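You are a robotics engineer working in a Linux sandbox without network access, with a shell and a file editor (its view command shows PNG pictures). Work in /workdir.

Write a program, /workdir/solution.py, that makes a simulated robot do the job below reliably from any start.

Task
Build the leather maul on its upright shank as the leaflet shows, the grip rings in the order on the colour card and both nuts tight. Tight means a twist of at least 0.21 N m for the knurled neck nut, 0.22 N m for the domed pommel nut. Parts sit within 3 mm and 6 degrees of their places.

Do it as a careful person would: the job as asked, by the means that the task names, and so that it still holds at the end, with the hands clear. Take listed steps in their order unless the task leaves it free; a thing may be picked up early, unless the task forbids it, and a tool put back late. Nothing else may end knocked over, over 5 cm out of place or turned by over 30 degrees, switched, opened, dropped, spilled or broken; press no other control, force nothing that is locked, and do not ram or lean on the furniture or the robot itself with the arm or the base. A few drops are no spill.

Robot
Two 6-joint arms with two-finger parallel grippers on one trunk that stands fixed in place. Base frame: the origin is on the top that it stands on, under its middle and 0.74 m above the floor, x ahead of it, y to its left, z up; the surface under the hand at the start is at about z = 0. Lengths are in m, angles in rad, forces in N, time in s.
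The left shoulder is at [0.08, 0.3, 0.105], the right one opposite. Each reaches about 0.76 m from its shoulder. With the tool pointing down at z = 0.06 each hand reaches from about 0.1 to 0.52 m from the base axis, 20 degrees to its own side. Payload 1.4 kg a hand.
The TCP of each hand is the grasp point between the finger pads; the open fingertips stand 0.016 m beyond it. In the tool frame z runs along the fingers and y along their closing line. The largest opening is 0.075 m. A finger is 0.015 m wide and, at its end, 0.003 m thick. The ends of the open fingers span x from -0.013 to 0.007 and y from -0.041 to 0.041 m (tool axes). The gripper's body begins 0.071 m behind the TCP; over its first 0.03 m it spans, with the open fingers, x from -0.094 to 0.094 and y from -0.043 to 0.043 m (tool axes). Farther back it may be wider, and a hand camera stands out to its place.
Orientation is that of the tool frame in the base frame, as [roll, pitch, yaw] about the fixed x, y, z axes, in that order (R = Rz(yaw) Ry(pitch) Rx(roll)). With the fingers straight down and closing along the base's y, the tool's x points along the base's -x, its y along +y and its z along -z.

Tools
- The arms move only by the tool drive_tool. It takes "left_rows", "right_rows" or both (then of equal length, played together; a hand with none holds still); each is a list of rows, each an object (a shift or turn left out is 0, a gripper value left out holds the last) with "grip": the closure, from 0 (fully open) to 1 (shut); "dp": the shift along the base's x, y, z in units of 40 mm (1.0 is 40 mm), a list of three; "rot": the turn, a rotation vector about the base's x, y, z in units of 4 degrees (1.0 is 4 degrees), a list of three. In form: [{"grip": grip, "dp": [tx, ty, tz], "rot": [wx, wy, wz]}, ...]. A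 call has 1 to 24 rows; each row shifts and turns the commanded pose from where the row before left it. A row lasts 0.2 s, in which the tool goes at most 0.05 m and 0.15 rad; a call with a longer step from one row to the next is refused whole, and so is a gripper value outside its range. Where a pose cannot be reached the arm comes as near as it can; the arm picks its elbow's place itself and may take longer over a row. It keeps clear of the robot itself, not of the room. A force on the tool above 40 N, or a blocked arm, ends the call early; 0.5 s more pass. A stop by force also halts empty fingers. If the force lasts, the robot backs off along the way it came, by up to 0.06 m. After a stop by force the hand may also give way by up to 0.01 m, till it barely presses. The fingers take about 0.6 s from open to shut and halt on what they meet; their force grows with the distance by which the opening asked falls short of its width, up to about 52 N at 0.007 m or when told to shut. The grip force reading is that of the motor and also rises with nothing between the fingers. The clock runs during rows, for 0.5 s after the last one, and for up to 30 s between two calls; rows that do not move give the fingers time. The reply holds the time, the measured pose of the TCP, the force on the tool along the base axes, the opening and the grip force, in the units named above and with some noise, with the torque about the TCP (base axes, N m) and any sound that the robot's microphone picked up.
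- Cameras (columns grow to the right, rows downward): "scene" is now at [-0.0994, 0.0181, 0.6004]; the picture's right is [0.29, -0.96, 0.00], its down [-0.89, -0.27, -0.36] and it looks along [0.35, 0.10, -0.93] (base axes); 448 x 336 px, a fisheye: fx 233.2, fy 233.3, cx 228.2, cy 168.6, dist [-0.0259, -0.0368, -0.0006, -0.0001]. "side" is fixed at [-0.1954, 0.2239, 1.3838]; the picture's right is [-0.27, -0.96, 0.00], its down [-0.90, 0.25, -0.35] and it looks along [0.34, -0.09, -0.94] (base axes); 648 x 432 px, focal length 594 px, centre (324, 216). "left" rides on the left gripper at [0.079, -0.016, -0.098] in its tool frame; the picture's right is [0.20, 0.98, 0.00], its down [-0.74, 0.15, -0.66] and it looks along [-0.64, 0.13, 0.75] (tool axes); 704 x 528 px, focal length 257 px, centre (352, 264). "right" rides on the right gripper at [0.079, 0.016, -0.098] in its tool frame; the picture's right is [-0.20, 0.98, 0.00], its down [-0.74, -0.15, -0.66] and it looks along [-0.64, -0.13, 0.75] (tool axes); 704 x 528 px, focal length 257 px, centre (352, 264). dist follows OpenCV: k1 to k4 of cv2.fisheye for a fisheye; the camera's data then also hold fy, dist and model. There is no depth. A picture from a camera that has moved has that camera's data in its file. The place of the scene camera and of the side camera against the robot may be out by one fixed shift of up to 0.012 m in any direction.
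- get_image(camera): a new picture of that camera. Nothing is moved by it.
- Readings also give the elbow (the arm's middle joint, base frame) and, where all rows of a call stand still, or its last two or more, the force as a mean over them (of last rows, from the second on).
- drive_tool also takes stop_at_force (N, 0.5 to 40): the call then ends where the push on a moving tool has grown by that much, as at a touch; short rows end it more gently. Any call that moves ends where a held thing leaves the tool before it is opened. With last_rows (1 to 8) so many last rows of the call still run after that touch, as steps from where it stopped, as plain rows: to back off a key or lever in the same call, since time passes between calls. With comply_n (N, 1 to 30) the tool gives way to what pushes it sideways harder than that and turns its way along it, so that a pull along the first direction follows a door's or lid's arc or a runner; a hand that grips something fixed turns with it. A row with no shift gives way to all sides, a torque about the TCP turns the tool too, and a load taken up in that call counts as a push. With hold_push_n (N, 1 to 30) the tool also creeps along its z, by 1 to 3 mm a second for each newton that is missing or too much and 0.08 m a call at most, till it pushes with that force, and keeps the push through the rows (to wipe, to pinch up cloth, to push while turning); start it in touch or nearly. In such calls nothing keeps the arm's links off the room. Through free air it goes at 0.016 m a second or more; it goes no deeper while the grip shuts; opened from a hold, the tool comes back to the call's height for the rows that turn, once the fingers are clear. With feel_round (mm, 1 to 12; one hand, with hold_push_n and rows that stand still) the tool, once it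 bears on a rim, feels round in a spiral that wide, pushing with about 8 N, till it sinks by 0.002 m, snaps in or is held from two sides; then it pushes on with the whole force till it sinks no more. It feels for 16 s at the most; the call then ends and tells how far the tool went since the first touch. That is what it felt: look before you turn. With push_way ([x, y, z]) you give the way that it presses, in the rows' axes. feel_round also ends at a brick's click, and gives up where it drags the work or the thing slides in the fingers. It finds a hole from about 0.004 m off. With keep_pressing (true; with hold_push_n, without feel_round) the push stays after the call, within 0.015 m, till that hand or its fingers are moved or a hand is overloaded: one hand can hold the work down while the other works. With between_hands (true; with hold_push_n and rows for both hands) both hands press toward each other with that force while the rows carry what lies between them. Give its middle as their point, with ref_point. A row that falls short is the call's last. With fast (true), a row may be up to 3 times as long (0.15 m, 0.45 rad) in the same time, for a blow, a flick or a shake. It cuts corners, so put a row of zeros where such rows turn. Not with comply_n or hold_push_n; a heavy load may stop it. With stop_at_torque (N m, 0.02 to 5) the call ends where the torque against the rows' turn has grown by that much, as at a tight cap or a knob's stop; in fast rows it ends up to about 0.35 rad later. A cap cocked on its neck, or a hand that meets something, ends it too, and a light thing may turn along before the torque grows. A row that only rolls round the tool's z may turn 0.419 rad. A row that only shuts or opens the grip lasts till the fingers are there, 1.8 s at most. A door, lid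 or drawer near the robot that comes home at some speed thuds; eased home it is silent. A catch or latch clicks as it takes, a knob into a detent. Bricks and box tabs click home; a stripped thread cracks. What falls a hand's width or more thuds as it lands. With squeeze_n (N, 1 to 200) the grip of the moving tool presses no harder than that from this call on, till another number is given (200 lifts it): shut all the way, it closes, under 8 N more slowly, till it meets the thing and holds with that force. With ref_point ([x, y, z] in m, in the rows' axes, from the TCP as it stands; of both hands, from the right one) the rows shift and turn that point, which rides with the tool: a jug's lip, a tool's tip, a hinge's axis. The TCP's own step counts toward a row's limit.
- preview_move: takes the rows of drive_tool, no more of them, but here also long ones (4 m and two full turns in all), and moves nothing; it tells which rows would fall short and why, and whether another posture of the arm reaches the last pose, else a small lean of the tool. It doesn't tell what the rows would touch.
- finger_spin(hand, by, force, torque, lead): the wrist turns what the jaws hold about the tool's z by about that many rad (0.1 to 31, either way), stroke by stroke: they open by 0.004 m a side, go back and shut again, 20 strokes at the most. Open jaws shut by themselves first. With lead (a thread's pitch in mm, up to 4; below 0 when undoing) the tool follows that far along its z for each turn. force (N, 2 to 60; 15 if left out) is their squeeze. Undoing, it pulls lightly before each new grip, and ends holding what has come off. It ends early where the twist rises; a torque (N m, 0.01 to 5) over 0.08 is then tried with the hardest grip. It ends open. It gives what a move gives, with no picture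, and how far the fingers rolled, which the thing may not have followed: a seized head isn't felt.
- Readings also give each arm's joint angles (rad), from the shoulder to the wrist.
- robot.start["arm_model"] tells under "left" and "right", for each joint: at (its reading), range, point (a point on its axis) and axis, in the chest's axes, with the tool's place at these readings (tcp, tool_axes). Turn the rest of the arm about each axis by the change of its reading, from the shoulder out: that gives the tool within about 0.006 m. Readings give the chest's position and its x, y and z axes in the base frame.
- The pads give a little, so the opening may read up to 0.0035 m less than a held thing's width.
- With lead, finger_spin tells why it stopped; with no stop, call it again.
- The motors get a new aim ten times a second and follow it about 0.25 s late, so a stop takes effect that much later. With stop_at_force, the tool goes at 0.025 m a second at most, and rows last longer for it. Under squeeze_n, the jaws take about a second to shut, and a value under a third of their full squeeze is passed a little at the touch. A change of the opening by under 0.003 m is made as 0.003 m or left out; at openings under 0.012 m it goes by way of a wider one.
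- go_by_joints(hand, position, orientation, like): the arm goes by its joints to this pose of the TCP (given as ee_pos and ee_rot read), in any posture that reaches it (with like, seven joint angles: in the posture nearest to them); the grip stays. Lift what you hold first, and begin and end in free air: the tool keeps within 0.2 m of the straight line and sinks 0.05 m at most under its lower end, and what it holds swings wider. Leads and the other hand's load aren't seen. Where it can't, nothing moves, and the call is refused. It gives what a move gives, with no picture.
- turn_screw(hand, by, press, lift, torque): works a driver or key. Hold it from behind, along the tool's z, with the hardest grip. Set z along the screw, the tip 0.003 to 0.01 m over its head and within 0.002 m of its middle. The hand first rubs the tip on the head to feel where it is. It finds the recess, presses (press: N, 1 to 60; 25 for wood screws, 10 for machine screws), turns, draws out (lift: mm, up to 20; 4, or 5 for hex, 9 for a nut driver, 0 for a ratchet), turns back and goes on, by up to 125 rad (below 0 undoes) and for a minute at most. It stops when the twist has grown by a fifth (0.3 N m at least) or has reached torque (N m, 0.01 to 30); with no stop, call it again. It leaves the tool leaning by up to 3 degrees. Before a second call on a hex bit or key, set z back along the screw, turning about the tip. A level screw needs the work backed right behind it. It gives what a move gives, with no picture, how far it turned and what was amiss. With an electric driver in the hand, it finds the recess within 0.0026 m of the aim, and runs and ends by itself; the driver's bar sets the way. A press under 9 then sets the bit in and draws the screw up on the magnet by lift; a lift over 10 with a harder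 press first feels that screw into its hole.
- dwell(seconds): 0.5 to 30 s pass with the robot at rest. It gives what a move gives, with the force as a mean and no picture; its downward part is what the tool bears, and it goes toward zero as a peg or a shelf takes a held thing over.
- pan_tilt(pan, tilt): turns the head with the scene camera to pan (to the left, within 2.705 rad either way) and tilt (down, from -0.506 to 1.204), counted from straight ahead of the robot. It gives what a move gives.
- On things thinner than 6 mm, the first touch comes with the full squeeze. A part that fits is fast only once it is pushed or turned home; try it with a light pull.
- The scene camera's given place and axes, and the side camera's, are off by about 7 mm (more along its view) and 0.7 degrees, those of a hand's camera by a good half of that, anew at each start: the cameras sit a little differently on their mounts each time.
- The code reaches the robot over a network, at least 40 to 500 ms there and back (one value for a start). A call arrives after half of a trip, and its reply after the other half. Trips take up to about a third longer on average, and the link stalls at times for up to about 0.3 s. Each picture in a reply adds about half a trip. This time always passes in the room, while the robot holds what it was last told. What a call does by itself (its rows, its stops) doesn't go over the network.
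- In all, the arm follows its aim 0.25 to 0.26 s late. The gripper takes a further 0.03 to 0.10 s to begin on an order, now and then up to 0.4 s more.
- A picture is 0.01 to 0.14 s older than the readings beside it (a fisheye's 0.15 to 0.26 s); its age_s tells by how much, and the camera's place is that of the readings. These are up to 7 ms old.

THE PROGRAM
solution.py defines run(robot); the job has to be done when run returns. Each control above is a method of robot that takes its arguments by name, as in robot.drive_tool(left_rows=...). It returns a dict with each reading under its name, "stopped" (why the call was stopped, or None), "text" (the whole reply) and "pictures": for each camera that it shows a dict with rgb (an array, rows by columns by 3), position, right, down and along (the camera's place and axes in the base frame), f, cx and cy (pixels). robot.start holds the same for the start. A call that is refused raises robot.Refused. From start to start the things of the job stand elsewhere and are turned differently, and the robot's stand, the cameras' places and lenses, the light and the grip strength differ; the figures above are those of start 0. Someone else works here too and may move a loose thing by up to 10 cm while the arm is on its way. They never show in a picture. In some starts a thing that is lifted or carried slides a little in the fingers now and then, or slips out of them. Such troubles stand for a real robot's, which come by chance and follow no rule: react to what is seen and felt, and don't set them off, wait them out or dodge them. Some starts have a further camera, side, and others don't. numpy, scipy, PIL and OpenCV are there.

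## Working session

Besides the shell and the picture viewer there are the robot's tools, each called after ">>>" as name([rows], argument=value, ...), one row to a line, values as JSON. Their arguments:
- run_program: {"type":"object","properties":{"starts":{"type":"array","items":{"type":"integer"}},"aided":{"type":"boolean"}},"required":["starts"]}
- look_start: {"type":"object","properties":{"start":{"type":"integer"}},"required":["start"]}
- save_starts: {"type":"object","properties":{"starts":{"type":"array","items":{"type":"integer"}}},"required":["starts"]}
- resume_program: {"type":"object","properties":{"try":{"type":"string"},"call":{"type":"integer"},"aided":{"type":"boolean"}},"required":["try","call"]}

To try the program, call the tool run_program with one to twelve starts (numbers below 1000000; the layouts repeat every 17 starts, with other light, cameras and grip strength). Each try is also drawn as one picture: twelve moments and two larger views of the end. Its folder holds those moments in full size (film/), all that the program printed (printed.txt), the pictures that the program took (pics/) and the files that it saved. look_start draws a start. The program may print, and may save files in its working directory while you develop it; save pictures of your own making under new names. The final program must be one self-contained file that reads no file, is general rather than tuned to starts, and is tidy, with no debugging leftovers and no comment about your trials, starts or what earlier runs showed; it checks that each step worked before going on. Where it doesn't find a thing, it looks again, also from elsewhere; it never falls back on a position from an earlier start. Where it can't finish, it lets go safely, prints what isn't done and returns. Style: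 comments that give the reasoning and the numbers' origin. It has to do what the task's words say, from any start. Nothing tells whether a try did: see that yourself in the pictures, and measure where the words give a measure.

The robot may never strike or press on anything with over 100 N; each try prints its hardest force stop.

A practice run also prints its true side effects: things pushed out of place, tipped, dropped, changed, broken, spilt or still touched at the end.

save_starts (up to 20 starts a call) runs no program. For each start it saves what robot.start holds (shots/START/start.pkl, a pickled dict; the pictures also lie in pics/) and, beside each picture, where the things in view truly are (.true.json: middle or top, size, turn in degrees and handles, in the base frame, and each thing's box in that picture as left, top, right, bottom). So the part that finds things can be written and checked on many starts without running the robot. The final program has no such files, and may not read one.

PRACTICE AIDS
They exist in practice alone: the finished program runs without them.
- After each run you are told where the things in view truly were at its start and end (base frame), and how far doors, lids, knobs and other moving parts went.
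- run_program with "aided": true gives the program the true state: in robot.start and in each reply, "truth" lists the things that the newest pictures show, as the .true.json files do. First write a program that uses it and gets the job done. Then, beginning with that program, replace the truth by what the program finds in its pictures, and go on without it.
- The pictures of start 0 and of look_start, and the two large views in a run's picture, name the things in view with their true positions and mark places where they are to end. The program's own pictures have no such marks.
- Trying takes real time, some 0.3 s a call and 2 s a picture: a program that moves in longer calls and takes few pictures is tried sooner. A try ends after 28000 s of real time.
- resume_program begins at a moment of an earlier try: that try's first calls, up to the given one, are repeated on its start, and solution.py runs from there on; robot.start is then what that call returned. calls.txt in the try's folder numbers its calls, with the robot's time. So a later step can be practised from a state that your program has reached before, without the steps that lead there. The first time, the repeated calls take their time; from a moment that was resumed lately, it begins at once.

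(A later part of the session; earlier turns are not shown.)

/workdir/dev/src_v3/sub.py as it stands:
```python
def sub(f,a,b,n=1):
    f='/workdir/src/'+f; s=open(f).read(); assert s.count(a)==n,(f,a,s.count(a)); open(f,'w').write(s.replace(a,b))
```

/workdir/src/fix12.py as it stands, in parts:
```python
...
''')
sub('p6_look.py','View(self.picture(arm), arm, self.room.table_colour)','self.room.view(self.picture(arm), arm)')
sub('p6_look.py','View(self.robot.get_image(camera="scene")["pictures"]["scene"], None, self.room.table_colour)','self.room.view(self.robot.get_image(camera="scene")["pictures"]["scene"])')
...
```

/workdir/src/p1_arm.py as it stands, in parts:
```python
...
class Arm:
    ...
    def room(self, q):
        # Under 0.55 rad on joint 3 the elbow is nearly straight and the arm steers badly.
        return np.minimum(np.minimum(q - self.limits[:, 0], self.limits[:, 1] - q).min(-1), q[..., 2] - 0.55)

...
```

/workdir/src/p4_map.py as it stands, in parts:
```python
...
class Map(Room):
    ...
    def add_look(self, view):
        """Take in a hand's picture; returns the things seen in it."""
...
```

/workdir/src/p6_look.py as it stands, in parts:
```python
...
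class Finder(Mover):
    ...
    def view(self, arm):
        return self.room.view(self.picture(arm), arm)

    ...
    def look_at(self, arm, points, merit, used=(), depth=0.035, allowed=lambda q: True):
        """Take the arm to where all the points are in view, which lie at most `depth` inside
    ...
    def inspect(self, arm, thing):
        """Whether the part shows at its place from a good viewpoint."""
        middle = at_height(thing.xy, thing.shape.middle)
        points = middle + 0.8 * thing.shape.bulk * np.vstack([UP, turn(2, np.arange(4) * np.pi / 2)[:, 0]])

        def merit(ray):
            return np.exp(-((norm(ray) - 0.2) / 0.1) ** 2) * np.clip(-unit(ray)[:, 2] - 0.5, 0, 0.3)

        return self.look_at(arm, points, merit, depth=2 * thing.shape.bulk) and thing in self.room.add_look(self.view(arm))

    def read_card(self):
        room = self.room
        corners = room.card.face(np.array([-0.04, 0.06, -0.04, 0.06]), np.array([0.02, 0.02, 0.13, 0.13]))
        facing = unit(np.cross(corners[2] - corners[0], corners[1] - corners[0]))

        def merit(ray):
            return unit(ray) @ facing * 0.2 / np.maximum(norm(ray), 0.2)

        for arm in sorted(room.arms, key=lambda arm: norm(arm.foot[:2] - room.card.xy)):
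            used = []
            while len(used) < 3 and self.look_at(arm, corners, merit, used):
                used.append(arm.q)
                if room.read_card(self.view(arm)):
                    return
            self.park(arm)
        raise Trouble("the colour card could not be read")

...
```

```bash
cd /workdir/src; sed -n 1,420p p7_job.py
```

```text
from p6_look import *  # build


# ---------------------------------------------------------------------------- the job

FINGERTIPS = np.array([0, 0, 0.015])      # the point between the fingertips, in tool axes
PADS = np.array([0, 0, 0.007])            # the point that takes a nut on the shank
HOVER = 0.010                             # a part is lined up this far over the shank's tip
# The tool cannot stand upright as high as the tip, and from 35 degrees on its camera comes too
# near the table at a flat part. So parts are taken at a slant, and threaded at the same one.
SLANTS = np.array([30, 35, 25, 40]) * DEG
HEAD_SLANTS = np.array([55, 50, 45, 40, 35, 30]) * DEG
ANY_SLANTS = np.array([30, 20, 10, 0, -10, -20, -28, -35]) * DEG
TIPPING_SLANTS = np.array([-35, -25, -15, 30, 40, 50]) * DEG
LIFT = 0.035                              # takes a part or a finger over the tallest flat part
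FIRST_TURN = 60 * DEG                     # lets the pommel's thread catch
# For each nut: the twist asked for (N m), its thread's lead, and how far over its final middle
# it is gripped at first and at last. The neck nut is gripped high, as the fingers have to stay
# over the wide washer; the pommel is gripped low, as they would slip off its dome.
NUTS = {NECK_NUT: (0.21, 0.00175, 0.009, 0.0045), POMMEL: (0.22, 0.00125, 0.005, -0.001)}
RISEN = 0.17                              # a twist (N m) above what the joints' friction gives


class Load:
    """A part in a hand. `centre` and `axes` are its pose in tool axes, `home` the thing that it
    was on the table, and the yaw and pitch at which it was taken."""

    def __init__(self, shape, centre, axes, home):
        self.shape, self.centre, self.axes, self.home = shape, centre, axes, home
        self.tries = 0                    # at putting it back


def heading(R):
    """The level direction in which a tool with a level closing line leans."""
    return np.cross(R[..., 1], UP)


def yaw_from(R, yaw):
    """The angle from the compass direction `yaw` to the tool's heading."""
    x, y, _ = heading(R) @ turn(2, yaw)
    return np.arctan2(y, x)


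def opening(shape):
    return min(2 * shape.radius + 0.016, FULL_GAP)


class Builder(Finder):
    """Takes the parts, threads them on the shank and tightens the nuts."""

    def __init__(self, robot):
        super().__init__(robot, Map(robot.start))
        self.done = 0                     # parts that are on the shank, nuts only once tight
        self.begin_part()

    def begin_part(self):
        self.faults = 0                   # since it was last seen to how the present part lies
        self.lost_at = None               # where the present part was last known to be
        self.maybe_on = False             # whether it was let go or lost over the shank
        self.caution = 0.001              # space to be kept beside the balls that cover the hand
        self.tried = []                   # arm, place and tool axes of each attempt at the present part
        self.swung = []                   # arm and pitch of each attempt to work it on the shank

    # ---- planning

    def rate(self, arm, xy, path, yaw, pitch, gap, touching):
        """Merit, for each yaw and pitch, of taking the fingertips through `path`, which lists
        distance back from xy, height and added yaw. It is above 0 if the joints have room and
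        nothing is touched."""
        R = np.array([aim(yaw + turned, pitch) for _, _, turned in path])
        points = np.array([at_height(xy, z) - back * heading(axes) for (back, z, _), axes in zip(path, R)])
        q, room = arm.solve(points - R @ FINGERTIPS, R)
        free = self.room.clearance(arm, q, gap, touching, alone=True)
        return np.minimum((room - 0.05) / 0.25, (free - self.caution) / 0.015).min(0).clip(None, 1)

    def dare(self):
        """The balls stand out beyond the hand by some millimetres, which are used if nothing else will do."""
        self.caution = max(self.caution - 0.002, -0.005)

    def novelty(self, arm, xy, yaw, pitch):
        """An attempt that failed counts against those like it, so that the next one differs."""
        R, factor = aim(yaw, pitch), np.ones(np.shape(yaw))
        for other, place, before in self.tried:
            if other is arm and norm(place - xy) < 0.02:
                factor = factor * np.where(norm(rotvec(R @ before.T)) < 0.3, 0.4, 1)
        return factor

    def best_yaws(self, arm, xy, path, pitches, gap, touching, axis=None):
        """For each pitch the best yaw and its merit: as square to the arm as may be, and within
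        12 degrees of a level `axis`."""
        aside = np.arange(-84, 85, 7) * DEG
        yaws = np.arctan2(*(xy - arm.foot[:2])[::-1]) + aside
        ways = grid(yaws, pitches).T
        merit = self.rate(arm, xy, path, *ways, gap, touching) * self.novelty(arm, xy, *ways)
        if axis is not None:
            merit *= abs(turn(2, ways[0])[..., 1] @ axis) < np.sin(12 * DEG)
        merit = merit.reshape(len(yaws), -1) * (1 - 0.15 * abs(aside[:, None]))
        return yaws[merit.argmax(0)], merit.max(0)

    def at_table(self, arm, xy, thing, pitches, axis=None):
        floor = self.room.floor(xy, thing.shape)
        path = [(0, floor + thing.shape.hold + rise, 0) for rise in (0, LIFT / 2, LIFT)]
        return self.best_yaws(arm, xy, path, pitches, opening(thing.shape), thing, axis)

    def at_shank(self, arm, shape, pitches):
        on = TIP + shape.hold
        first = FIRST_TURN / 2 * (shape is POMMEL)
        path = [(0.07, on + HOVER + 0.01, first), (0, on + HOVER + 0.005, first)]
        if shape is POMMEL:
            path += [(0, on + HOVER, -first), (0.05, on, -first)]
        else:
            # Whether the fingers clear the rod is seen to when the part is let down.
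            path += [(0.05, max(TIP - 0.09, self.room.built) + shape.hold, 0)]
        return self.best_yaws(arm, self.room.plate.xy, path, pitches, opening(shape), self.room.plate)

    def direct_plan(self, thing, xy):
        """Merit, arm, pitch and the yaws at table and shank for taking a part from xy straight to its place."""
        pitches, plans = HEAD_SLANTS if thing.shape is HEAD else SLANTS, []
        for arm in self.room.arms:
            there, take = self.at_table(arm, xy, thing, pitches)
            here, thread = self.at_shank(arm, thing.shape, pitches)
            merit = np.minimum(take, thread) * (1 - 0.08 * np.arange(len(pitches)))
            k = merit.argmax()
            plans.append((merit[k], arm, pitches[k], there[k], here[k]))
        return max(plans, key=lambda plan: plan[0])

    def free_spot(self, arm, thing, pitch, better_than):
        """Where this arm can set the part down so that it can then be taken to the shank, and the yaw."""
        # Between the arms' feet and the shank there is sure to be table.
        spots = grid(np.arange(0.14, 0.43, 0.02), np.arange(-0.34, 0.35, 0.02))
        # The hand is 0.11 long from its middle to its camera, and should be free to turn.
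        spots = spots[norm(spots - self.room.plate.xy) > 0.125]
        space = self.room.distance(at_height(spots, 0), thing) - thing.shape.radius
        order = np.argsort(norm(spots - thing.xy) - 2 * space.clip(0, 0.05))
        best = better_than, None
        for xy in spots[order][space[order] > 0.025][:150:2]:
            yaw, merit = self.at_table(arm, xy, thing, [pitch])
            if merit[0] > 0.2:
                best = max(best, (self.direct_plan(thing, xy)[0], (xy, yaw[0])), key=lambda item: item[0])
            if best[0] > 0.5:
                break
        return best[1]

    def relay_plan(self, thing, better_than, axis=None):
        """Arm, yaw and pitch for taking a part that cannot go straight to the shank, and the place,
        yaw and pitch for setting it down where it can; or None. If the head lies along a level
        `axis`, the hand tips it by 65 degrees or more: leaning by under 40, it falls on its base."""
        pitches, plans = ANY_SLANTS if axis is None else TIPPING_SLANTS, []
        for arm in self.room.arms:
            yaws, merits = self.at_table(arm, thing.xy, thing, pitches, axis)
            merits *= 1 if axis is None else abs(pitches - pitches.mean())
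            plans += [(merit, arm, yaw, pitch) for merit, yaw, pitch in zip(merits, yaws, pitches) if merit > 0]
        for _, arm, yaw, pitch in sorted(plans, key=lambda plan: -plan[0])[:6]:
            later = pitch if axis is None else pitches[-1 if pitch < 0 else 0]
            spot = self.free_spot(arm, thing, later, better_than)
            if spot:
                return arm, (yaw, pitch), (*spot, later)
        return None

    def swing_plan(self, shape, height):
        """Arm, pitch and the first and last yaw of the longest free clockwise swing round the
        shank, 110 degrees at most. The flatter the hand, the better its wrist lies for the twist."""
        xy, plans = self.room.plate.xy, []
        path = [(0, height - 0.005, 0), (0, height + 0.005, 0), (0.02, height - 0.005, 0)]
        for pitch in np.array([55, 50, 45, 40]) * DEG:
            for arm in self.room.arms:
                yaws = np.arctan2(*(xy - arm.foot[:2])[::-1]) + np.arange(90, -91, -5) * DEG
                merit = self.rate(arm, xy, path, yaws, np.full(len(yaws), pitch), opening(shape), self.room.plate)
                spans = [(k, k + steps) for steps in range(6, 23) for k in range(len(yaws) - steps)]
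                spans = [(a, b) for a, b in spans if merit[a:b + 1].min() > 0.3]
                if spans:
                    a, b = max(spans, key=lambda span: span[1] - span[0] - 0.01 * abs(sum(span) + 1 - len(yaws)))
                    # Stretched far out, an arm strays from its path and drags the shank along.
                    worth = (b - a) * 0.6 ** self.swung.count((arm, pitch)) - 40 * norm(xy - arm.foot[:2])
                    plans.append((worth, arm, pitch, yaws[[a, b]]))
        if not plans:
            raise Trouble(f"no hand can swing round the {shape.name}")
        return max(plans, key=lambda plan: plan[0])[1:]

    # ---- taking and setting down

    def holds(self, arm):
        """The pads give up to 3.5 mm; a part taken off its middle leaves a narrower gap."""
        return bool(arm.load) and -0.004 < arm.gap - 2 * arm.load.shape.radius < 0.002

    def forget(self, thing):
        self.room.things, self.lost_at = [t for t in self.room.things if t is not thing], thing.xy

    def reach_over(self, arm, thing, xy, R):
        """Bring the open hand 0.06 over the part, or in a tight spot just over it."""
        heights = self.room.floor(xy, thing.shape) + thing.shape.hold + np.array([0.06, LIFT, 0])
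        q, room = arm.solve(at_height([xy] * 3, heights) - R @ FINGERTIPS, np.array([R] * 3))
        self.make_way(self.room.other(arm), q)
        tight = room[0] < 0.05 or self.room.clearance(arm, q[0]) < 0.004
        self.go(arm, q[int(tight)], within=0.1)

    def look_again(self, arm, index, thing, yaw, pitch):
        """Where a last look from above shows the part. That sighting shares most of its errors
        with the posture in which the part is then taken."""
        room, shape = self.room, thing.shape
        # The tall head fits into the picture only from farther off.
        if shape is not HEAD:
            self.reach_over(arm, thing, thing.xy, aim(yaw, pitch))
        if not (shape is not HEAD and thing in room.add_look(self.view(arm)) or self.inspect(arm, thing)):
            self.forget(thing)
            raise Trouble(f"the {shape.name} is no longer where it was")
        if thing not in room.choices(index):
            raise Trouble(f"from close by that is not the {shape.name} wanted")
        if self.rate(arm, thing.xy, [(0, shape.hold, 0)], yaw, pitch, opening(shape), thing) < -0.2:
            raise Trouble(f"something has come in the way beside the {shape.name}")
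        return thing.sightings[-1].xy

    def take(self, arm, thing, yaw, pitch, index=None):
        """Grip the part and lift it a little; with its `index`, after making sure of it."""
        shape, R = thing.shape, aim(yaw, pitch)
        self.tried.append((arm, thing.xy, R))
        self.make_way(self.room.other(arm), arm.solve(at_height(thing.xy, shape.hold + LIFT), R)[0][None])
        self.grip(arm, opening(shape))
        xy = thing.xy if index is None else self.look_again(arm, index, thing, yaw, pitch)
        floor = self.room.floor(xy, shape)
        centre, down = at_height(xy, floor + shape.middle), at_height(xy, floor + shape.hold) - R @ FINGERTIPS
        self.reach_over(arm, thing, xy, R)
        self.slide(arm, down + 0.025 * UP, R)
        self.settle(arm, down + 0.025 * UP, R, 0.002, 2)
        self.slide(arm, down, R, step=0.008)
        # The fingertips are to touch the table; pressed on harder, they would jam as they shut.
        for _ in range(3):
            if arm.force[2] < 4:
                self.settle(arm, down, R, 0.001, 1)
        note('take', shape.name, arm.hand, round(yaw / DEG), round(pitch / DEG), 'off', (arm.tool()[0] - down) * 1e3, 'map', (thing.xy - centre[:2]) * 1e3)  # dev
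        # On the table they can read 5 mm high; on top of a part they stay 8 mm higher or more.
        if arm.tool()[0][2] > down[2] + 0.0065:
            raise Trouble(f"the fingers do not get down beside the {shape.name}")
        self.forget(thing)
        self.grip(arm, 0, squeeze=45 if shape in (HEAD, LYING_HEAD) else 30)
        p, R = arm.tool()
        arm.load = Load(shape, (centre - p) @ R * [1, 0, 1], R.T, (thing, yaw, pitch))
        if not self.holds(arm):
            arm.load = None
            raise Trouble(f"the fingers did not close on the {shape.name}")
        self.slide(arm, p + (LIFT + 0.005) * UP, R)
        note('gap', arm.gap * 1e3)  # dev
        if not self.holds(arm):
            raise Trouble(f"the {shape.name} did not stay in the fingers")

    def set_down(self, arm, xy, yaw, pitch):
        """Stand the part on the table."""
        shape, R = arm.load.shape, aim(yaw, pitch)
        down = at_height(xy, shape.middle) - R @ arm.load.centre
        self.tried.append((arm, xy, R))
        self.make_way(self.room.other(arm), arm.solve(down, R)[0][None])
        self.carry(arm, down + LIFT * UP, yaw, pitch)
        self.slide(arm, down + 0.012 * UP, R)
        self.settle(arm, down + 0.012 * UP, R, 0.002, 2)
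        self.slide(arm, down - 0.002 * UP, R, step=0.004)
        self.grip(arm, opening(shape))
        arm.load, self.lost_at = None, xy
        self.room.add(Thing(xy, shape, 0.04))
        self.slide(arm, down + LIFT * UP, R)

    def relay(self, thing, better_than, index=None, axis=None):
        """Move a part to where it can be taken to the shank from; False if there is no way."""
        plan = self.relay_plan(thing, better_than, axis)
        if plan:
            arm, here, there = plan
            note('relay', thing.xy, there[0], np.array([*here, *there[1:]]) / DEG)  # dev
            self.take(arm, thing, *here, index)
            self.set_down(arm, *there)
        return bool(plan)

    def push_plans(self, thing, centre, axis):
        """Merit, arm, tool axes, the fingertips' first and last place and the part's goal for each way of
        pushing it: a flat part to any side, one on edge along its axis and three quarters of the way up."""
        room, shape, flat = self.room, thing.shape, axis[2] > 0.5
        behind, travel = (shape.radius + 0.014, 2 * shape.radius) if flat else (shape.middle + 0.02, shape.radius + 0.005)
        # The pommel has to fall on its base.
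        for way in COMPASS if flat else [-axis, axis][:1 + bool(shape.bore)]:
            start, end, goal = centre + np.outer([-behind, shape.radius, travel], way)
            for p in start, end:
                p[2] = room.floor(p, RING) + RING.hold if flat else centre[2] + shape.radius / 2
            # Rated 6 mm higher, the fingers do not count as touching what they slide on.
            first, last = ([(0, p[2] + rise, 0) for rise in (0.006, LIFT)] for p in (start, end))
            # It should end with space round it, and not stray toward the table's edge.
            cramped = np.clip(1 - (room.distance(at_height(goal, 0), thing) - shape.radius) / 0.025, 0, 2)
            astray = max(norm(goal[:2] - room.plate.xy) - 0.15, 0)
            for arm in room.arms:
                yaws, merits = self.best_yaws(arm, start[:2], first, ANY_SLANTS, 0, None if flat else thing)
                merits = np.minimum(merits, self.rate(arm, end, last, yaws, ANY_SLANTS, 0, thing))
                k = merits.argmax()
                if merits[k] > -0.2:
                    merit = min(merits[k], 0.5) + self.novelty(arm, start[:2], yaws[k], ANY_SLANTS[k])
                    yield merit - cramped / 2 - 3 * astray, arm, aim(yaws[k], ANY_SLANTS[k]), start, end, goal[:2]

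    def push(self, thing, centre, axis):
        """With shut fingers, push a flat part out of a tight spot, or one on edge over."""
        plans = list(self.push_plans(thing, centre, axis))
        if not plans:
            self.dare()
            raise Trouble(f"the {thing.shape.name} is out of reach")
        _, arm, R, start, end, goal = max(plans, key=lambda plan: plan[0])
        note('topple', arm.hand, centre, axis, start, end)  # dev
        self.tried.append((arm, start[:2], R))
        path = np.array([start + LIFT * UP, start, end, end + LIFT * UP]) - R @ FINGERTIPS
        self.grip(arm, 0)
        self.go(arm, arm.solve(path[0], R)[0])
        self.settle(arm, path[0], R, 0.003, 2)
        self.settle(arm, path[1], R, 0.002, 2)
        self.forget(thing)
        self.slide(arm, path[2], R, step=0.006)
        self.slide(arm, path[3], R)
        self.lost_at = goal
        self.room.add(Thing(goal, thing.shape, 0.04))
        self.grip(arm, FULL_GAP)

    def put_right(self, index, stray):
        """See whether a part has fallen on edge or onto the plate, at the `stray` place or else near
        where it was lost, and if so get it flat onto free table."""
        room = self.room
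        shape = (room.missing(index) or [ORDER[index]])[0]
        # Where nothing is known to lie, it takes a score beyond the 0.2 that the plate's corners reach.
        near, reach, enough = (self.lost_at, 0.12, 0.25) if stray is None else (stray, 0.04, 0.08)
        views = self.surround(near)
        score, centre, axis = room.fallen(views, shape, near, reach) if views else (0, UP, UP)
        note('fallen', len(views), score, centre, axis)  # dev
        flat, thing = axis[2] > 0.5, Thing(centre[:2], shape, 0.04)
        known = any(t and norm(t.xy - thing.xy) < 0.02 for t in room.assign(index))
        if score < enough or flat and known and not room.floor(thing.xy, shape):
            return False
        room.things = [t for t in room.things if norm(t.xy - thing.xy) > 0.02]
        room.add(thing)
        if shape is HEAD and not flat:
            thing.shape = LYING_HEAD
        # Where no hand can tip the head, a push may, and at least gives it another place.
        if not (self.relay(thing, 0.1) if flat else shape is HEAD and self.relay(thing, 0, axis=axis)):
            self.push(thing, centre, axis)
        return True

    # ---- threading

    def low_way(self, arm, goal, yaw, pitch, touching):
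        """Postures for three legs that take the TCP to `goal` with the part level: low over the
        table, straight up and across; or None. A part that falls far onto an edge can roll off
        the table, so it is raised only near the goal, and over a bare spot."""
        p, R = arm.tool()
        first, slant = yaw + yaw_from(R, yaw), np.arctan2(R[:, 2] @ heading(R), -R[2, 2])
        spots = np.vstack([p[:2], goal[:2] + grid(*[np.arange(-0.18, 0.181, 0.02)] * 2)])
        space = self.room.distance(at_height(spots, 0)) - arm.load.shape.radius
        order = np.argsort(norm(spots - goal[:2]) + 0.2 * norm(spots - p[:2]) - 2 * space.clip(0, 0.035))
        for spot in spots[order][space[order] > 0.015][:120]:
            for midway in (yaw, (first + yaw) / 2, first):
                corners = np.array([[*p, first, slant], [*spot, p[2] + 0.012, midway, pitch],
                                    [*spot, goal[2] + 0.01, yaw, pitch], [*goal, yaw, pitch]])
                # A row goes 0.025 m or turns 0.1 rad at most.
                counts = (norm(np.diff(corners, axis=0) / [0.025, 0.025, 0.025, 0.1, 0.1]) + 1).astype(int)
                path = np.vstack([np.linspace(a, b, count + 1)[1:] for a, b, count in zip(corners, corners[1:], counts)])
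                q, room = arm.solve(path[:, :3], aim(*path[:, 3:].T))
                if room.min() > 0.03:
                    low, high = np.split(q, [counts[:2].sum()])
                    free = np.r_[self.room.clearance(arm, low, alone=True),
                                 self.room.clearance(arm, high, touching=touching, alone=True)]
                    # Only near either end may the hand have less than 12 mm to spare.
                    needed = 0.004 * np.minimum(np.arange(len(q)), np.arange(len(q), 0, -1)).clip(0, 3)
                    if (free > needed).all():
                        return np.split(q, np.cumsum(counts)[:2])
        return None

    def carry(self, arm, goal, yaw, pitch, shank=None):
        """Bring the TCP to `goal`, which may lie just over the `shank`. The load makes the arm sag,
        so its height is put right before the last stretch, which then passes over the tip."""
        other, R, way = self.room.other(arm), aim(yaw, pitch), (arm, goal, yaw, pitch, shank)
        legs = self.low_way(*way) or self.sidestep(arm) and self.low_way(*way)
        postures = np.vstack(legs or [arm.solve(goal, R)[0]])
        self.make_way(other, postures)
        note('carry', legs and [len(leg) for leg in legs], self.room.clearance(arm, postures, touching=shank).min())  # dev
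        if legs and self.room.clearance(arm, postures, touching=shank).min() > -0.002:
            beside = arm.tool(legs[1][-1])
            for leg in legs[:2]:
                self.pass_through(arm, leg)
        else:
            beside = goal - (0.07 if shank else 0) * heading(R) + 0.008 * UP, R
            self.go(arm, arm.solve(*beside)[0])
        self.settle(arm, *beside, 0.003, 2)
        self.slide(arm, goal, R, step=0.02)

    def post_watcher(self, arm, used):
        """Bring the other hand's camera to where it sees part and rod from the side, unlike the
        `used` postures; False if there is no such place."""
        room, watcher, now = self.room, self.room.other(arm), arm.q
        p, R = arm.tool()
        lowered = arm.solve(p - 0.08 * UP, R)[0]
        points = at_height(room.plate.xy, TIP) + np.array([[0, 0, -0.03], [0, 0, 0.025]])

        def merit(ray):
            square = abs(unit(ray[:, :2]) @ R[:2, 1])
            slope = np.arcsin(-unit(ray)[:, 2])
            return (square > 0.6) * square * np.exp(-((norm(ray) - 0.17) / 0.15) ** 2 - ((slope - 0.25) / 0.5) ** 2)

        def leaves_room(q):
            arm.q = lowered
            free = room.clearance(watcher, q) > 0.02
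            arm.q = now
            return free

        return self.look_at(watcher, points, merit, used, 0.09, leaves_room)

    def misalignment(self, arm, watched):
        """The level shift that brings the part over the rod, and where the rod stands. Each camera
        measures the rod against the part across its own line of sight, so its calibration drops
        out. What no camera shows is taken from the map."""
        room, load = self.room, arm.load
        p, R = arm.tool()
        centre = p + R @ load.centre
        lines, rod_at, part_at = [R[:, 1], heading(R)], np.zeros(2), np.zeros(2)
        for k, viewer in enumerate((arm, room.other(arm))[:1 + watched]):
            view = self.view(viewer)
            rod = view.rod(room.plate.xy, max(room.built + 0.002, TIP - 0.055))
            # The fingers centre the part in their own camera's view.
            part = self.part_seen(arm, view) if k else 0
            note('   rod', viewer.hand, rod and rod * 1e3, 'range', norm(centre - view.p))  # dev
            dump(view, arm, room, rod or 0, part or 0, 0)  # dev
```

```bash
cd /workdir/src; sed -n 420,780p p7_job.py
```

```text
            dump(view, arm, room, rod or 0, part or 0, 0)  # dev
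            if not self.faults and (rod is None or abs(rod) > 0.008):
                raise Trouble("the shank does not show upright in its place")
            if rod is not None and part is not None:
                lines[k], rod_at[k], part_at[k] = view.across(centre), rod, part
        rod_xy, part_xy = (np.linalg.solve(np.array(lines)[:, :2], offsets) for offsets in (rod_at, part_at))
        return at_height(room.plate.xy + rod_xy - centre[:2] - part_xy, 0), room.plate.xy + rod_xy

    def part_seen(self, arm, view):
        """How far across the view the bottom of the held part shows from where it should be; None
        if it does not show. It may have slid in the fingers, or turned about their closing line."""
        load = arm.load
        p, R = arm.tool()
        centre = p + R @ load.centre
        across = view.across(centre)
        finger = min((p + arm.finger(side) @ R.T for side in (1, -1)), key=lambda corners: norm(corners.mean(0) - view.p))
        shifts = grid(np.arange(-0.01, 0.0101, 0.00025), np.arange(-0.01, 0.0101, 0.0005))
        tilts = np.arange(-15, 16, 3) * DEG
        axes = R @ turn(1, tilts) @ load.axes
        scores = np.array([view.seek(centre + load.shape.points @ each.T, shifts @ [across, UP], finger) for each in axes])
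        # Of fits that are nearly as good, the one nearest to how the part was taken is likeliest.
        scores -= 0.05 * (norm(shifts) / 0.008) ** 2 + 0.04 * (tilts[:, None] / (12 * DEG)) ** 2
        tilt, k = np.unravel_index(scores.argmax(), scores.shape)
        note('   part', shifts[k] * 1e3, tilts[tilt] / DEG, scores.max())  # dev
        if scores.max() < 0.4:
            return None
        if abs(tilts[tilt]) > 10 * DEG:
            raise Trouble(f"the {load.shape.name} has turned in the fingers")
        return shifts[k, 0] - load.shape.middle * axes[tilt, :, 2] @ across

    def thread(self, arm, yaw, pitch):
        """Bring the part over the shank, line it up and start it down the rod. Returns where the
        TCP is when the part is level with the tip."""
        room, shape = self.room, arm.load.shape
        self.tried.append((arm, room.plate.xy, aim(yaw, pitch)))
        yaw += FIRST_TURN / 2 * (shape is POMMEL)
        R = aim(yaw, pitch)
        hover = at_height(room.plate.xy, TIP + HOVER + shape.middle) - R @ arm.load.centre
        self.carry(arm, hover, yaw, pitch, room.plate)
        # Pressing 12 mm past a miss takes about 4 N, and leaves the hand within 3 mm of the tip.
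        depth, posts = 0.008 if shape is POMMEL else 0.012, []
        for _ in range(3):
            watched = self.post_watcher(arm, posts)
            posts.append(room.other(arm).q)
            for _ in range(3):
                self.settle(arm, hover, R, 0.0015, 3)
                shift, rod = self.misalignment(arm, watched)
                hover = at_height(arm.tool()[0] + shift, hover[2])
                note('align', shift * 1e3)  # dev
                if norm(shift) < 0.004:
                    break
            touch = hover - HOVER * UP
            self.settle(arm, touch + 0.006 * UP, R, 0.0006, 5)
            note('aimed', (arm.tool()[0] - touch) * 1e3)  # dev
            true_state(self, arm)  # dev
            self.slide(arm, touch - depth * UP, R, step=0.0016)
            sunk = touch[2] - arm.tool()[0][2]
            note('sunk', sunk * 1e3, (arm.tool()[0] - touch) * 1e3, arm.force)  # dev
            if not self.holds(arm):
                raise Trouble(f"the {shape.name} left the fingers")
            if self.catches(arm, yaw, pitch) if shape is POMMEL else sunk > 0.006:
                room.plate.xy = (room.plate.xy + rod) / 2
                return touch
            self.slide(arm, hover, R, step=0.005)
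        raise Trouble(f"the {shape.name} does not go on the shank")

    def catches(self, arm, yaw, pitch):
        """The pommel's blind hole takes only 4 mm of the rod, too little to tell from a miss. So
        it gets a first turn while it is pressed on, and then has to withstand a light pull."""
        self.park(self.room.other(arm))
        p, R = arm.tool()
        checkpoint(self, 'catch')  # dev
        self.orbit(arm, p + R @ arm.load.centre, arm.load.centre, (yaw, yaw - FIRST_TURN), pitch)
        p, R = arm.tool()
        self.slide(arm, p + 0.016 * UP, R, step=0.004)
        lifted = arm.tool()[0][2] - p[2]
        note('pulled', lifted * 1e3, arm.force)  # dev
        if lifted < 0.004:
            self.slide(arm, arm.tool()[0] - 0.012 * UP, R)
        return lifted < 0.004

    def let_down(self, arm, touch, yaw, pitch):
        """Take the part as far down as the gripper's body allows; it slides the rest by itself."""
        # The body begins 0.086 behind the fingertips; from 53 degrees on it passes behind the rod.
        depth = TIP - self.room.built - 0.002
        if pitch < 53 * DEG:
            depth = min(depth, 0.07 / np.cos(pitch) - 0.005 + arm.load.shape.hold)
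        self.lower(arm, touch - depth * UP, aim(yaw, pitch))
        note('let down', (touch[2] - arm.tool()[0][2]) * 1e3, depth * 1e3, arm.force)  # dev

    def lower(self, arm, goal, R):
        """Take a part down the rod until the TCP is at `goal`. It can catch on the rod's steps, and
        pressing on would tip the shank. So the hand eases off and tries a little to one side: first
        backward, since a pressed hand gives way forward."""
        for along, across in np.array([(0, 0), (-2, 0), (-4, 0), (-2, 3), (-2, -3), (2, 0)]) / 1000:
            short = 0
            # Friction alone leaves the hand up to 6.5 mm short.
            while short < 0.007:
                if arm.tool()[0][2] < goal[2] + 0.004:
                    return
                z = max(arm.tool()[0][2] - 0.012, goal[2])
                self.slide(arm, at_height(goal + along * heading(R) + across * R[:, 1], z), R, step=0.006)
                p, axes = arm.tool()
                short = p[2] - z
            note('caught', (p - goal) * 1e3, short * 1e3, arm.force)  # dev
            self.room.jostled = True
            self.slide(arm, p + (short + 0.002) * UP, axes)
            if z == goal[2]:
                return

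    def orbit(self, arm, centre, point, yaws, pitch):
        """Swing the hand round the upright through `centre`, where it keeps its own `point`.
        Returns why it was cut short, or None."""
        yaws = np.linspace(*yaws, int(abs(yaws[1] - yaws[0]) / 0.13) + 2)[1:]
        R = aim(yaws, np.full(len(yaws), pitch))
        return self.follow(arm, arm.solve(centre - R @ point, R)[0])

    def let_go(self, arm):
        """Open and draw back off the rod, as far, level and straight as the arm has room for."""
        self.grip(arm, FULL_GAP)
        arm.load = None
        p, R = arm.tool()
        back, up, turned = grid([0.07, 0.05], [0.005, 0.03, -0.02, 0.06], [0, 0.4, -0.4]).T
        ends, axes = p - back[:, None] * heading(R) + up[:, None] * UP, turn(2, turned) @ R
        q, room = arm.solve(ends, axes)
        k = np.minimum(room / 10, self.room.clearance(arm, q)).clip(None, 0.005).argmax()
        note('let go', k)  # dev
        self.slide(arm, ends[k], axes[k])

    def mount(self, index):
        """Get one part from the table onto the shank. Returns the arm that did it, or None if the
        part has only been brought within reach."""
        shape = ORDER[index]
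        stray = self.find(index, self.lost_at)
        # On edge a part can pass for a flat one from one side, and then fails from another.
        if stray is not None or self.lost_at is not None and (self.faults > 1 or self.room.missing(index)):
            self.faults = 0
            if self.put_right(index, stray):
                return None
        things = self.room.choices(index)
        if not things:
            self.maybe_on = True
            raise Trouble(f"the {shape.name} is nowhere to be seen")
        thing = max(things, key=lambda thing: self.direct_plan(thing, thing.xy)[0])
        merit, arm, pitch, there, here = self.direct_plan(thing, thing.xy)
        note('plan', index, shape.name, thing.xy, merit, arm.hand)  # dev
        if merit < 0.15 and self.relay(thing, max(2 * merit, 0.1), index):
            return None
        if merit <= 0:
            self.push(thing, at_height(thing.xy, shape.middle), UP)
            self.dare()
            return None
        self.take(arm, thing, there, pitch, index)
        touch = self.thread(arm, here, pitch)
        self.maybe_on = True
        if shape is not POMMEL:
            self.let_down(arm, touch, here, pitch)
        self.let_go(arm)
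        return arm

    # ---- at the shank

    def close_in(self, shape, centre):
        """Bring open fingers round a part on the shank. Returns arm, pitch and swing."""
        arm, pitch, yaws = self.swing_plan(shape, centre[2])
        note('close in', arm.hand, pitch / DEG, yaws / DEG)  # dev
        R = aim(np.linspace(*yaws, 7), np.full(7, pitch))
        self.swung.append((arm, pitch))
        self.make_way(self.room.other(arm), arm.solve(centre - R @ PADS, R)[0])
        entries, room = arm.solve(centre - R @ PADS - 0.06 * heading(R) + 0.01 * UP, R)
        k = np.minimum(room / 10, self.room.clearance(arm, entries, opening(shape))).argmax()
        self.grip(arm, opening(shape))
        self.go(arm, entries[k])
        self.slide(arm, centre - R[k] @ PADS, R[k])
        return arm, pitch, yaws

    def swing_to(self, arm, centre, point, yaw, pitch):
        """Swing the open hand round the shank to this yaw."""
        R = aim(yaw, pitch)
        stopped = self.orbit(arm, centre, point, (yaw + yaw_from(arm.tool()[1], yaw), yaw), pitch)
        if stopped:
            raise Trouble(f"the {arm.hand} hand cannot swing round the shank ({stopped})")
        self.settle(arm, centre - R @ point, R, 0.0015, 3)

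    def straighten(self):
        """The shank stands loosely in its socket, and a side push of a few newtons can leave it
        leaning by 6 degrees. Fingers that shut round its proper place, from two sides, stand it up."""
        self.room.jostled = False
        centre = at_height(self.room.plate.xy, TIP - 0.03)
        arm, pitch, swing = self.close_in(HEAD, centre)
        for yaw in swing[[0, 1, 0]]:
            self.swing_to(arm, centre, np.zeros(3), yaw, pitch)
            self.grip(arm, 0, squeeze=20)
            note('straighten', arm.gap * 1e3)  # dev
            self.grip(arm, opening(HEAD))
        self.let_go(arm)

    def press_home(self, index, rise):
        """Carry a part that sticks on the rod down to its seat; False if the fingers find only the rod."""
        shape = ORDER[index]
        arm = self.close_in(shape, at_height(self.room.plate.xy, SEATS[index] + min(shape.height, HEAD.hold) + rise))[0]
        self.grip(arm, 0, squeeze=20)
        p, R = arm.tool()
        found = arm.gap > shape.radius
        note('press home', rise * 1e3, arm.gap * 1e3)  # dev
        if found:
            self.lower(arm, p - (rise + 0.003) * UP, R)
        self.let_go(arm)
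        return found

    def stroke(self, arm, shape, centre, yaws, pitch):
        """Swing back with open fingers, shut them, and swing forward through the yaws until the
        twist rises. Returns how far it got and the twist there, or None and the way in which the
        next grip should move: 1 is up, -1 down."""
        self.swing_to(arm, centre, PADS, yaws[0], pitch)
        self.grip(arm, 0, squeeze=200)
        # Too wide a gap is that of the washer under the nut, too narrow a one that of its upper rim or the rod.
        excess = arm.gap - 2 * shape.radius
        result = None, np.sign(excess)
        twists = []  # dev
        for piece in zip(yaws, yaws[1:]) if -0.0022 < excess < 0.006 else []:
            slipped = self.orbit(arm, centre, PADS, piece, pitch)
            result = (None, -1) if slipped else (yaws[0] - piece[1], arm.torque[2])
            twists.append(round(float(arm.torque[2]), 2))  # dev
            if slipped or arm.torque[2] > RISEN:
                break
        note('stroke', len(yaws) - 1, excess * 1e3, arm.gap * 1e3, twists, arm.force, (arm.tool()[0] + arm.tool()[1] @ PADS - centre) * 1e3, self.robot.log[-1][2].get(arm.hand + '_gripper_force'))  # dev
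        true_nut(self, arm, shape)  # dev
        self.grip(arm, opening(shape))
        return result

    def tighten(self, index):
        """Run a nut down in long strokes and tighten it in short ones, with the hardest grip.
        On a tight nut the fingers slip round at about 0.35 N m, which the thread bears; wound up
        much further they ride off it, so the twist is read every 37 degrees or less. No stroke is
        stopped by torque, since the wound-up arm would then spring back and loosen the nut.
        Returns the arm used and whether the nut is tight."""
        shape = ORDER[index]
        wanted, lead, first, last = NUTS[shape]
        seat = at_height(self.room.plate.xy, SEATS[index] + shape.middle)
        arm, pitch, swing = self.close_in(shape, seat + first * UP)
        long, short = np.linspace(*swing, 4), swing.mean() + np.array([13, -13]) * DEG
        # Strokes on the loose nut show the joints' friction, 0.06 N m or so, which is taken off.
        loose, tight, turns, lifts = [0.06], [], 0, []
        # Either nut is down after six turns.
        while turns < 9 and len(lifts) < 6 and len(tight) < 9 and sum(twist > wanted + 0.04 for twist in tight[1:]) < 2:
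            height = max(first - lead * turns, last) + np.clip(sum(lifts), -0.005, 0.01)
            angle, found = self.stroke(arm, shape, seat + height * UP, short if tight else long, pitch)
            if angle is None:
                lifts.append(0.0025 * found)
            elif found < RISEN:
                loose, tight, turns = loose + [found], [], turns + angle / (2 * np.pi)
            else:
                tight.append(found - np.median(loose))
        self.let_go(arm)
        return arm, sum(twist > wanted for twist in tight[1:]) >= 2

    # ---- the whole

    def put_on(self, index):
        """One attempt at a place in the order; whether the part is then there for good."""
        room, shape = self.room, ORDER[index]
        if room.jostled:
            self.straighten()
        arm = None if self.maybe_on else self.mount(index)
        if not self.maybe_on:
            return False
        room.built = SEATS[index + 1]
        checkpoint(self, 'on')  # dev
        arm, tight = self.tighten(index) if shape in NUTS else (arm, False)
        rise = self.rise(index, arm)
        # On a leaning shank a part may stick, and is looked for in the wrong place.
        if room.jostled or rise is None or rise > SEATED:
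            self.straighten()
            rise = self.rise(index, None)
        if tight:
            # Gap and twist tell that a nut is on and tight; the picture adds whether it is down.
            if rise is not None and rise > SEATED:
                print(f"The {shape.name} is tight, but seems to stand {1000 * rise:.0f} mm over its seat.")
            return True
        # A loose nut rests on the start of its thread, up to 0.01 over its seat.
        if rise is not None and rise > SEATED + 0.01 * (shape in NUTS) and self.press_home(index, rise):
            raise Trouble(f"the {shape.name} stuck {1000 * rise:.0f} mm over its seat")
        # The plain head is hard to see, but easy to feel.
        if shape is HEAD and (rise is None or rise > SEATED):
            rise = 0 if self.press_home(index, 0) else None
        if rise is None:
            room.built, self.maybe_on, self.lost_at = SEATS[index], False, room.plate.xy
            raise Trouble(f"the {shape.name} is not on the shank")
        if shape in NUTS:
            raise Trouble(f"the {shape.name} does not get tight")
        return True

    def recover(self):
        """After a fault: get the hands empty and out of the way, an empty one first. A part that
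        is not yet on the rod goes back on the table; if that fails three times, it is let go."""
        for arm in sorted(self.room.arms, key=lambda arm: bool(arm.load)):
            p, R = arm.tool()
            at_shank = bool(self.room.plate) and norm(p[:2] - self.room.plate.xy) < 0.04
            self.room.jostled |= bool(at_shank)
            held = arm.load and not self.maybe_on and (self.holds(arm) if at_shank else arm.gap > 0.005)
            if held and arm.load.tries < 3:
                arm.load.tries += 1
                if at_shank:
                    over = at_height(p, max(p[2], TIP + HOVER + arm.load.shape.middle - (R @ arm.load.centre)[2]))
                    self.settle(arm, over, R, 0.003)
                    self.slide(arm, over - 0.07 * heading(R), R)
                thing, yaw, pitch = arm.load.home
                self.set_down(arm, *self.free_spot(arm, thing, pitch, 0) or (thing.xy, yaw), pitch)
            else:
                if arm.load:
                    arm.load, self.lost_at, self.maybe_on = None, p[:2], at_shank
                if at_shank:
                    self.let_go(arm)
                # Opened no wider than on its way down, the hand has room to rise again.
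                self.grip(arm, arm.opened)
                if p[2] < 0.05:
                    q, room = arm.solve(np.linspace(p, at_height(p, 0.075), 6), R)
                    self.follow(arm, q[:1 + np.cumprod(room[1:] > 0).sum()])
            if not self.park(arm) and self.sidestep(arm):
                self.park(arm)

    def prepare(self):
        self.raise_hands()
        self.find_fixtures()
        self.survey()
        self.read_card()
        if not self.room.missing(0):
            self.room.things = [thing for thing in self.room.things if thing.sightings]
        self.room.adjust()

    def build(self):
        while self.done < len(ORDER):
            for attempt in range(18):
                checkpoint(self, self.done)  # dev
                try:
                    if attempt:
                        self.recover()
                    if self.put_on(self.done):
                        break
                except Trouble as trouble:
                    self.faults += 1
                    print(f"Trying again: {trouble}.")
            else:
                raise Trouble(f"the {ORDER[self.done].name} could not be put on")
            self.done += 1
            self.begin_part()


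def run(robot):
    builder = Builder(robot)
    try:
        builder.prepare()
        builder.build()
    except Trouble as trouble:
        print(f"Stopped: {trouble}. Not done: {', '.join(shape.name for shape in ORDER[builder.done:])}.")
    for _ in range(5):
        try:
            return builder.recover()
        except Trouble as trouble:
            print(f"While clearing the hands: {trouble}.")
```

```bash
cd /workdir/src; export OMP_NUM_THREADS=1; python3 - <<'EOF'
from sub import sub
sub('p6_look.py','''        """Whether the part shows at its place from a good viewpoint."""''','''        """Whether the part shows at its place from one of two good viewpoints."""''')
sub('p6_look.py','''        return self.look_at(arm, points, merit, depth=2 * thing.shape.bulk) and thing in self.room.add_look(self.view(arm))
''','''        used = []
        while len(used) < 2 and thing in self.room.things and self.look_at(arm, points, merit, used, 2 * thing.shape.bulk):
            used.append(arm.q)
            if thing in self.room.add_look(self.view(arm)):
                return True
        return False
''')
EOF
python3 chk.py 048_start204 | cut -c1-200 | head -70; cat p5_move.py
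```

```text
from p4_map import *  # build


# ---------------------------------------------------------------------------- moving

FELL_SHORT = "out of reach"


class Mover:
    """Drives the arms along free paths."""

    MARGIN = 0.02      # the soft joints leave the tool up to about a centimetre off its path

    def __init__(self, robot, room):
        self.robot, self.room = robot, room

    def drive(self, arm, rows, **options):
        """Play the rows; returns why they were cut short, or None."""
        for first in range(0, len(rows), 24):
            try:
                reply = self.robot.drive_tool(**{arm.hand + "_rows": rows[first:first + 24]}, **options)
            except self.robot.Refused as refusal:
                raise Trouble(f"a move of the {arm.hand} arm was refused ({refusal})") from None
            for each in self.room.arms:
                each.read(reply)
            # A row that the robot will not finish ends the call too, but is told only in words.
            stopped = reply["stopped"] or next((line for line in reply["text"].splitlines() if FELL_SHORT in line), None)
            if stopped:
                return stopped
        return None

    def follow(self, arm, postures):
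        """Go through the postures, one row each, and come to rest. The rows count from where
        the arm is read, so whatever the command was ahead of it (friction, load) is kept."""
        p, R = arm.fk(np.vstack([arm.q, postures]))
        rows = []
        for shift, angle in zip(np.diff(p, axis=0), rotvec(R[1:] @ np.swapaxes(R[:-1], 1, 2))):
            # A row allows 0.05 m and 0.15 rad.
            parts = int(max(norm(shift) / 0.049, norm(angle) / 0.148)) + 1
            rows += [{"dp": (shift / parts / 0.04).tolist(), "rot": (angle / parts / (4 * DEG)).tolist()}] * parts
        stopped = self.drive(arm, rows + [{}])
        # Friction and a load leave the tool up to 0.028 short; beyond that it leans on something.
        if not stopped and norm(p[-1] - arm.fk(arm.q)[0]) > 0.035:
            self.drive(arm, [{key: [-x for x in row[key]] for key in row} for row in rows[::-1]] + [{}])
            self.room.jostled = True
            return "something was in the way"
        return stopped

    def pass_through(self, arm, postures):
        stopped = self.follow(arm, postures)
        if stopped:
            raise Trouble(f"the {arm.hand} arm was stopped ({stopped})")

    def grip(self, arm, gap, squeeze=None):
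        options = {"squeeze_n": squeeze} if squeeze else {}
        arm.opened = gap or arm.opened
        self.drive(arm, [{"grip": float(np.clip(1 - gap / FULL_GAP, 0, 1))}], **options)

    def slide(self, arm, p, R, step=0.015):
        """Straight to the true pose p, R, by `step` a row."""
        p0, R0 = arm.tool()
        angle = rotvec(R @ R0.T)
        count = int(max(norm(p - p0) / step, norm(angle) / 0.1)) + 1
        part = np.arange(1, count + 1)[:, None] / count
        postures, room = arm.solve(p0 + part * (p - p0), rot(part * angle) @ R0)
        if room[-1] < -0.02:
            raise Trouble(f"the {arm.hand} arm cannot reach there")
        self.pass_through(arm, postures)

    def settle(self, arm, p, R, within, tries=5):
        """Repeat the last bit of a move until friction has let the tool arrive."""
        for _ in range(tries):
            if norm(arm.tool()[0] - p) < within:
                return
            self.slide(arm, p, R)
            # Friction and the heaviest load account for 0.013; to ask again would be to push.
            if norm(arm.tool()[0] - p) > 0.02:
                raise Trouble(f"something holds the {arm.hand} hand back")

    def sidestep(self, arm):
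        """Leave a tight spot on the level, by 0.06 toward the most space; False if none is to be gained."""
        p, R = arm.tool()
        ends = p + np.linspace(0, 0.06, 5)[:, None, None] * COMPASS
        q, room = arm.solve(ends, R)
        free = np.minimum(room / 10, self.room.clearance(arm, q))
        gain = (free[-1] - free[0]) * (free.min(0) > min(free[0, 0] - 0.001, 0.005))
        if gain.max() > 0.002:
            self.slide(arm, ends[-1, gain.argmax()], R)
        return gain.max() > 0.002

    def route(self, arm, goal):
        """Postures through which straight joint moves lead to the goal, or None."""
        ends = np.array([arm.q, goal])
        at_ends = self.room.clearance(arm, ends) - 0.002

        def free(a, b):
            q = a + np.linspace(0, 1, 34)[1:-1, None, None] * (b - a)
            # Close to an end that is itself tight, the path only has to gain space gradually.
            needed = (at_ends + 0.04 * norm(q[..., None, :] - ends)).min(-1)
            return (self.room.clearance(arm, q) > np.minimum(needed, self.MARGIN)).all(0)

        if free(ends[:1], ends[1:])[0]:
            return [goal]
        detour = norm(arm.poses - ends[0]) + norm(arm.poses - goal)
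        # The way into a tight spot, as behind the shank, may need a corner close to it.
        near = (ends + np.random.default_rng(0).normal(0, 0.3, (300, 1, 6))).reshape(-1, 6)
        choices = arm.poses[np.argsort(detour)[:1500:3]], near[arm.allowed(near, 0.03)]
        vias = np.vstack([q[self.room.clearance(arm, q) > 1.5 * self.MARGIN][:200] for q in choices])
        from_start, to_goal = [], []
        for first in range(0, len(vias), 20):
            some = vias[first:first + 20]
            a, b = free(ends[0], some), free(some, goal)
            if (a & b).any():
                return [some[np.argmax(a & b)], goal]
            from_start += list(some[a])
            to_goal += list(some[b])
        for via in from_start[:15] if to_goal else []:
            joined = free(via, np.array(to_goal[:20]))
            if joined.any():
                return [via, to_goal[np.argmax(joined)], goal]
        return None

    def travel(self, arm, goal):
        """Go to the posture by a free route; False if there is none."""
        route = self.route(arm, goal)
        for q in route or []:
            p, R = arm.fk(np.linspace(arm.q, q, 30))
            length = norm(np.diff(p, axis=0)).max() * 29
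            angle = norm(rotvec(R[1:] @ np.swapaxes(R[:-1], 1, 2))).max() * 29
            # Easing in and out peaks at pi/2 of the mean step.
            count = int(np.pi / 2 * max(length / 0.04, angle / 0.14)) + 1
            eased = (1 - np.cos(np.pi * np.arange(1, count + 1) / count)) / 2
            stopped = self.follow(arm, arm.q + eased[:, None] * (q - arm.q))
            if stopped and FELL_SHORT in stopped:
                return False
            if stopped:
                raise Trouble(f"the {arm.hand} arm was stopped on its way ({stopped})")
        return route is not None

    def go(self, arm, goal, within=0.0):
        """Travel to the posture, with the other arm moved aside if it is in the way."""
        other = self.room.other(arm)
        self.make_way(other, goal[None])
        if norm(arm.q - goal) < within or self.travel(arm, goal):
            return
        self.make_way(other, np.linspace(arm.q, goal, 8))
        if not (self.travel(arm, goal) or any(self.park(each) and self.travel(arm, goal) for each in (other, arm))):
            raise Trouble(f"the {arm.hand} arm finds no free way")

    def rests(self, arm):
        """Postures with the hand drawn back over its own foot; the first points a little outward."""
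        bearing = np.sign(arm.foot[1]) * np.array([25, 45, 65, 85, 5, -15]) * DEG
        p = arm.foot + np.c_[0.15 * np.cos(bearing), 0.15 * np.sin(bearing), np.full(6, 0.27)]
        return arm.solve(p, aim(bearing, np.full(6, 45 * DEG)))[0]

    def make_way(self, arm, postures):
        """Get this arm clear of the postures that the other one is about to take."""
        centres = self.room.other(arm).balls(postures)[0].reshape(-1, 3)
        radii = np.tile(self.room.other(arm).balls()[1], len(postures))
        choices = np.vstack([arm.q, self.rests(arm)])
        apart = np.array([(cdist(centres, c) - r - radii[:, None]).min() for c, r in map(arm.balls, choices)])
        for k in np.argsort(-np.minimum(apart, ARMS_APART + 0.035), kind="stable"):
            if k == 0 or self.travel(arm, choices[k]):
                return

    def park(self, arm):
        return any(norm(arm.q - q) < 0.1 or self.travel(arm, q) for q in self.rests(arm))

    def go_to_best(self, arm, postures, merit, share=lambda q: 1):
        """Travel to the free posture with the most merit. `share` tells how much of a posture's
        merit holds; it is slow, so only the most promising ones are asked."""
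        order = np.argsort(-merit)[:min(400, np.count_nonzero(merit > 0))]
        if len(order):
            order = order[self.room.clearance(arm, postures[order]) > 0.03]
        ranked = []
        for k in order[:80]:
            if len(ranked) > 3 and merit[k] < ranked[0][0]:
                break
            ranked = sorted(ranked + [(merit[k] * share(postures[k]), k)], reverse=True)
            ranked = [item for item in ranked if item[0] > 0]
        return any(self.travel(arm, postures[k]) for _, k in ranked[:5])
```

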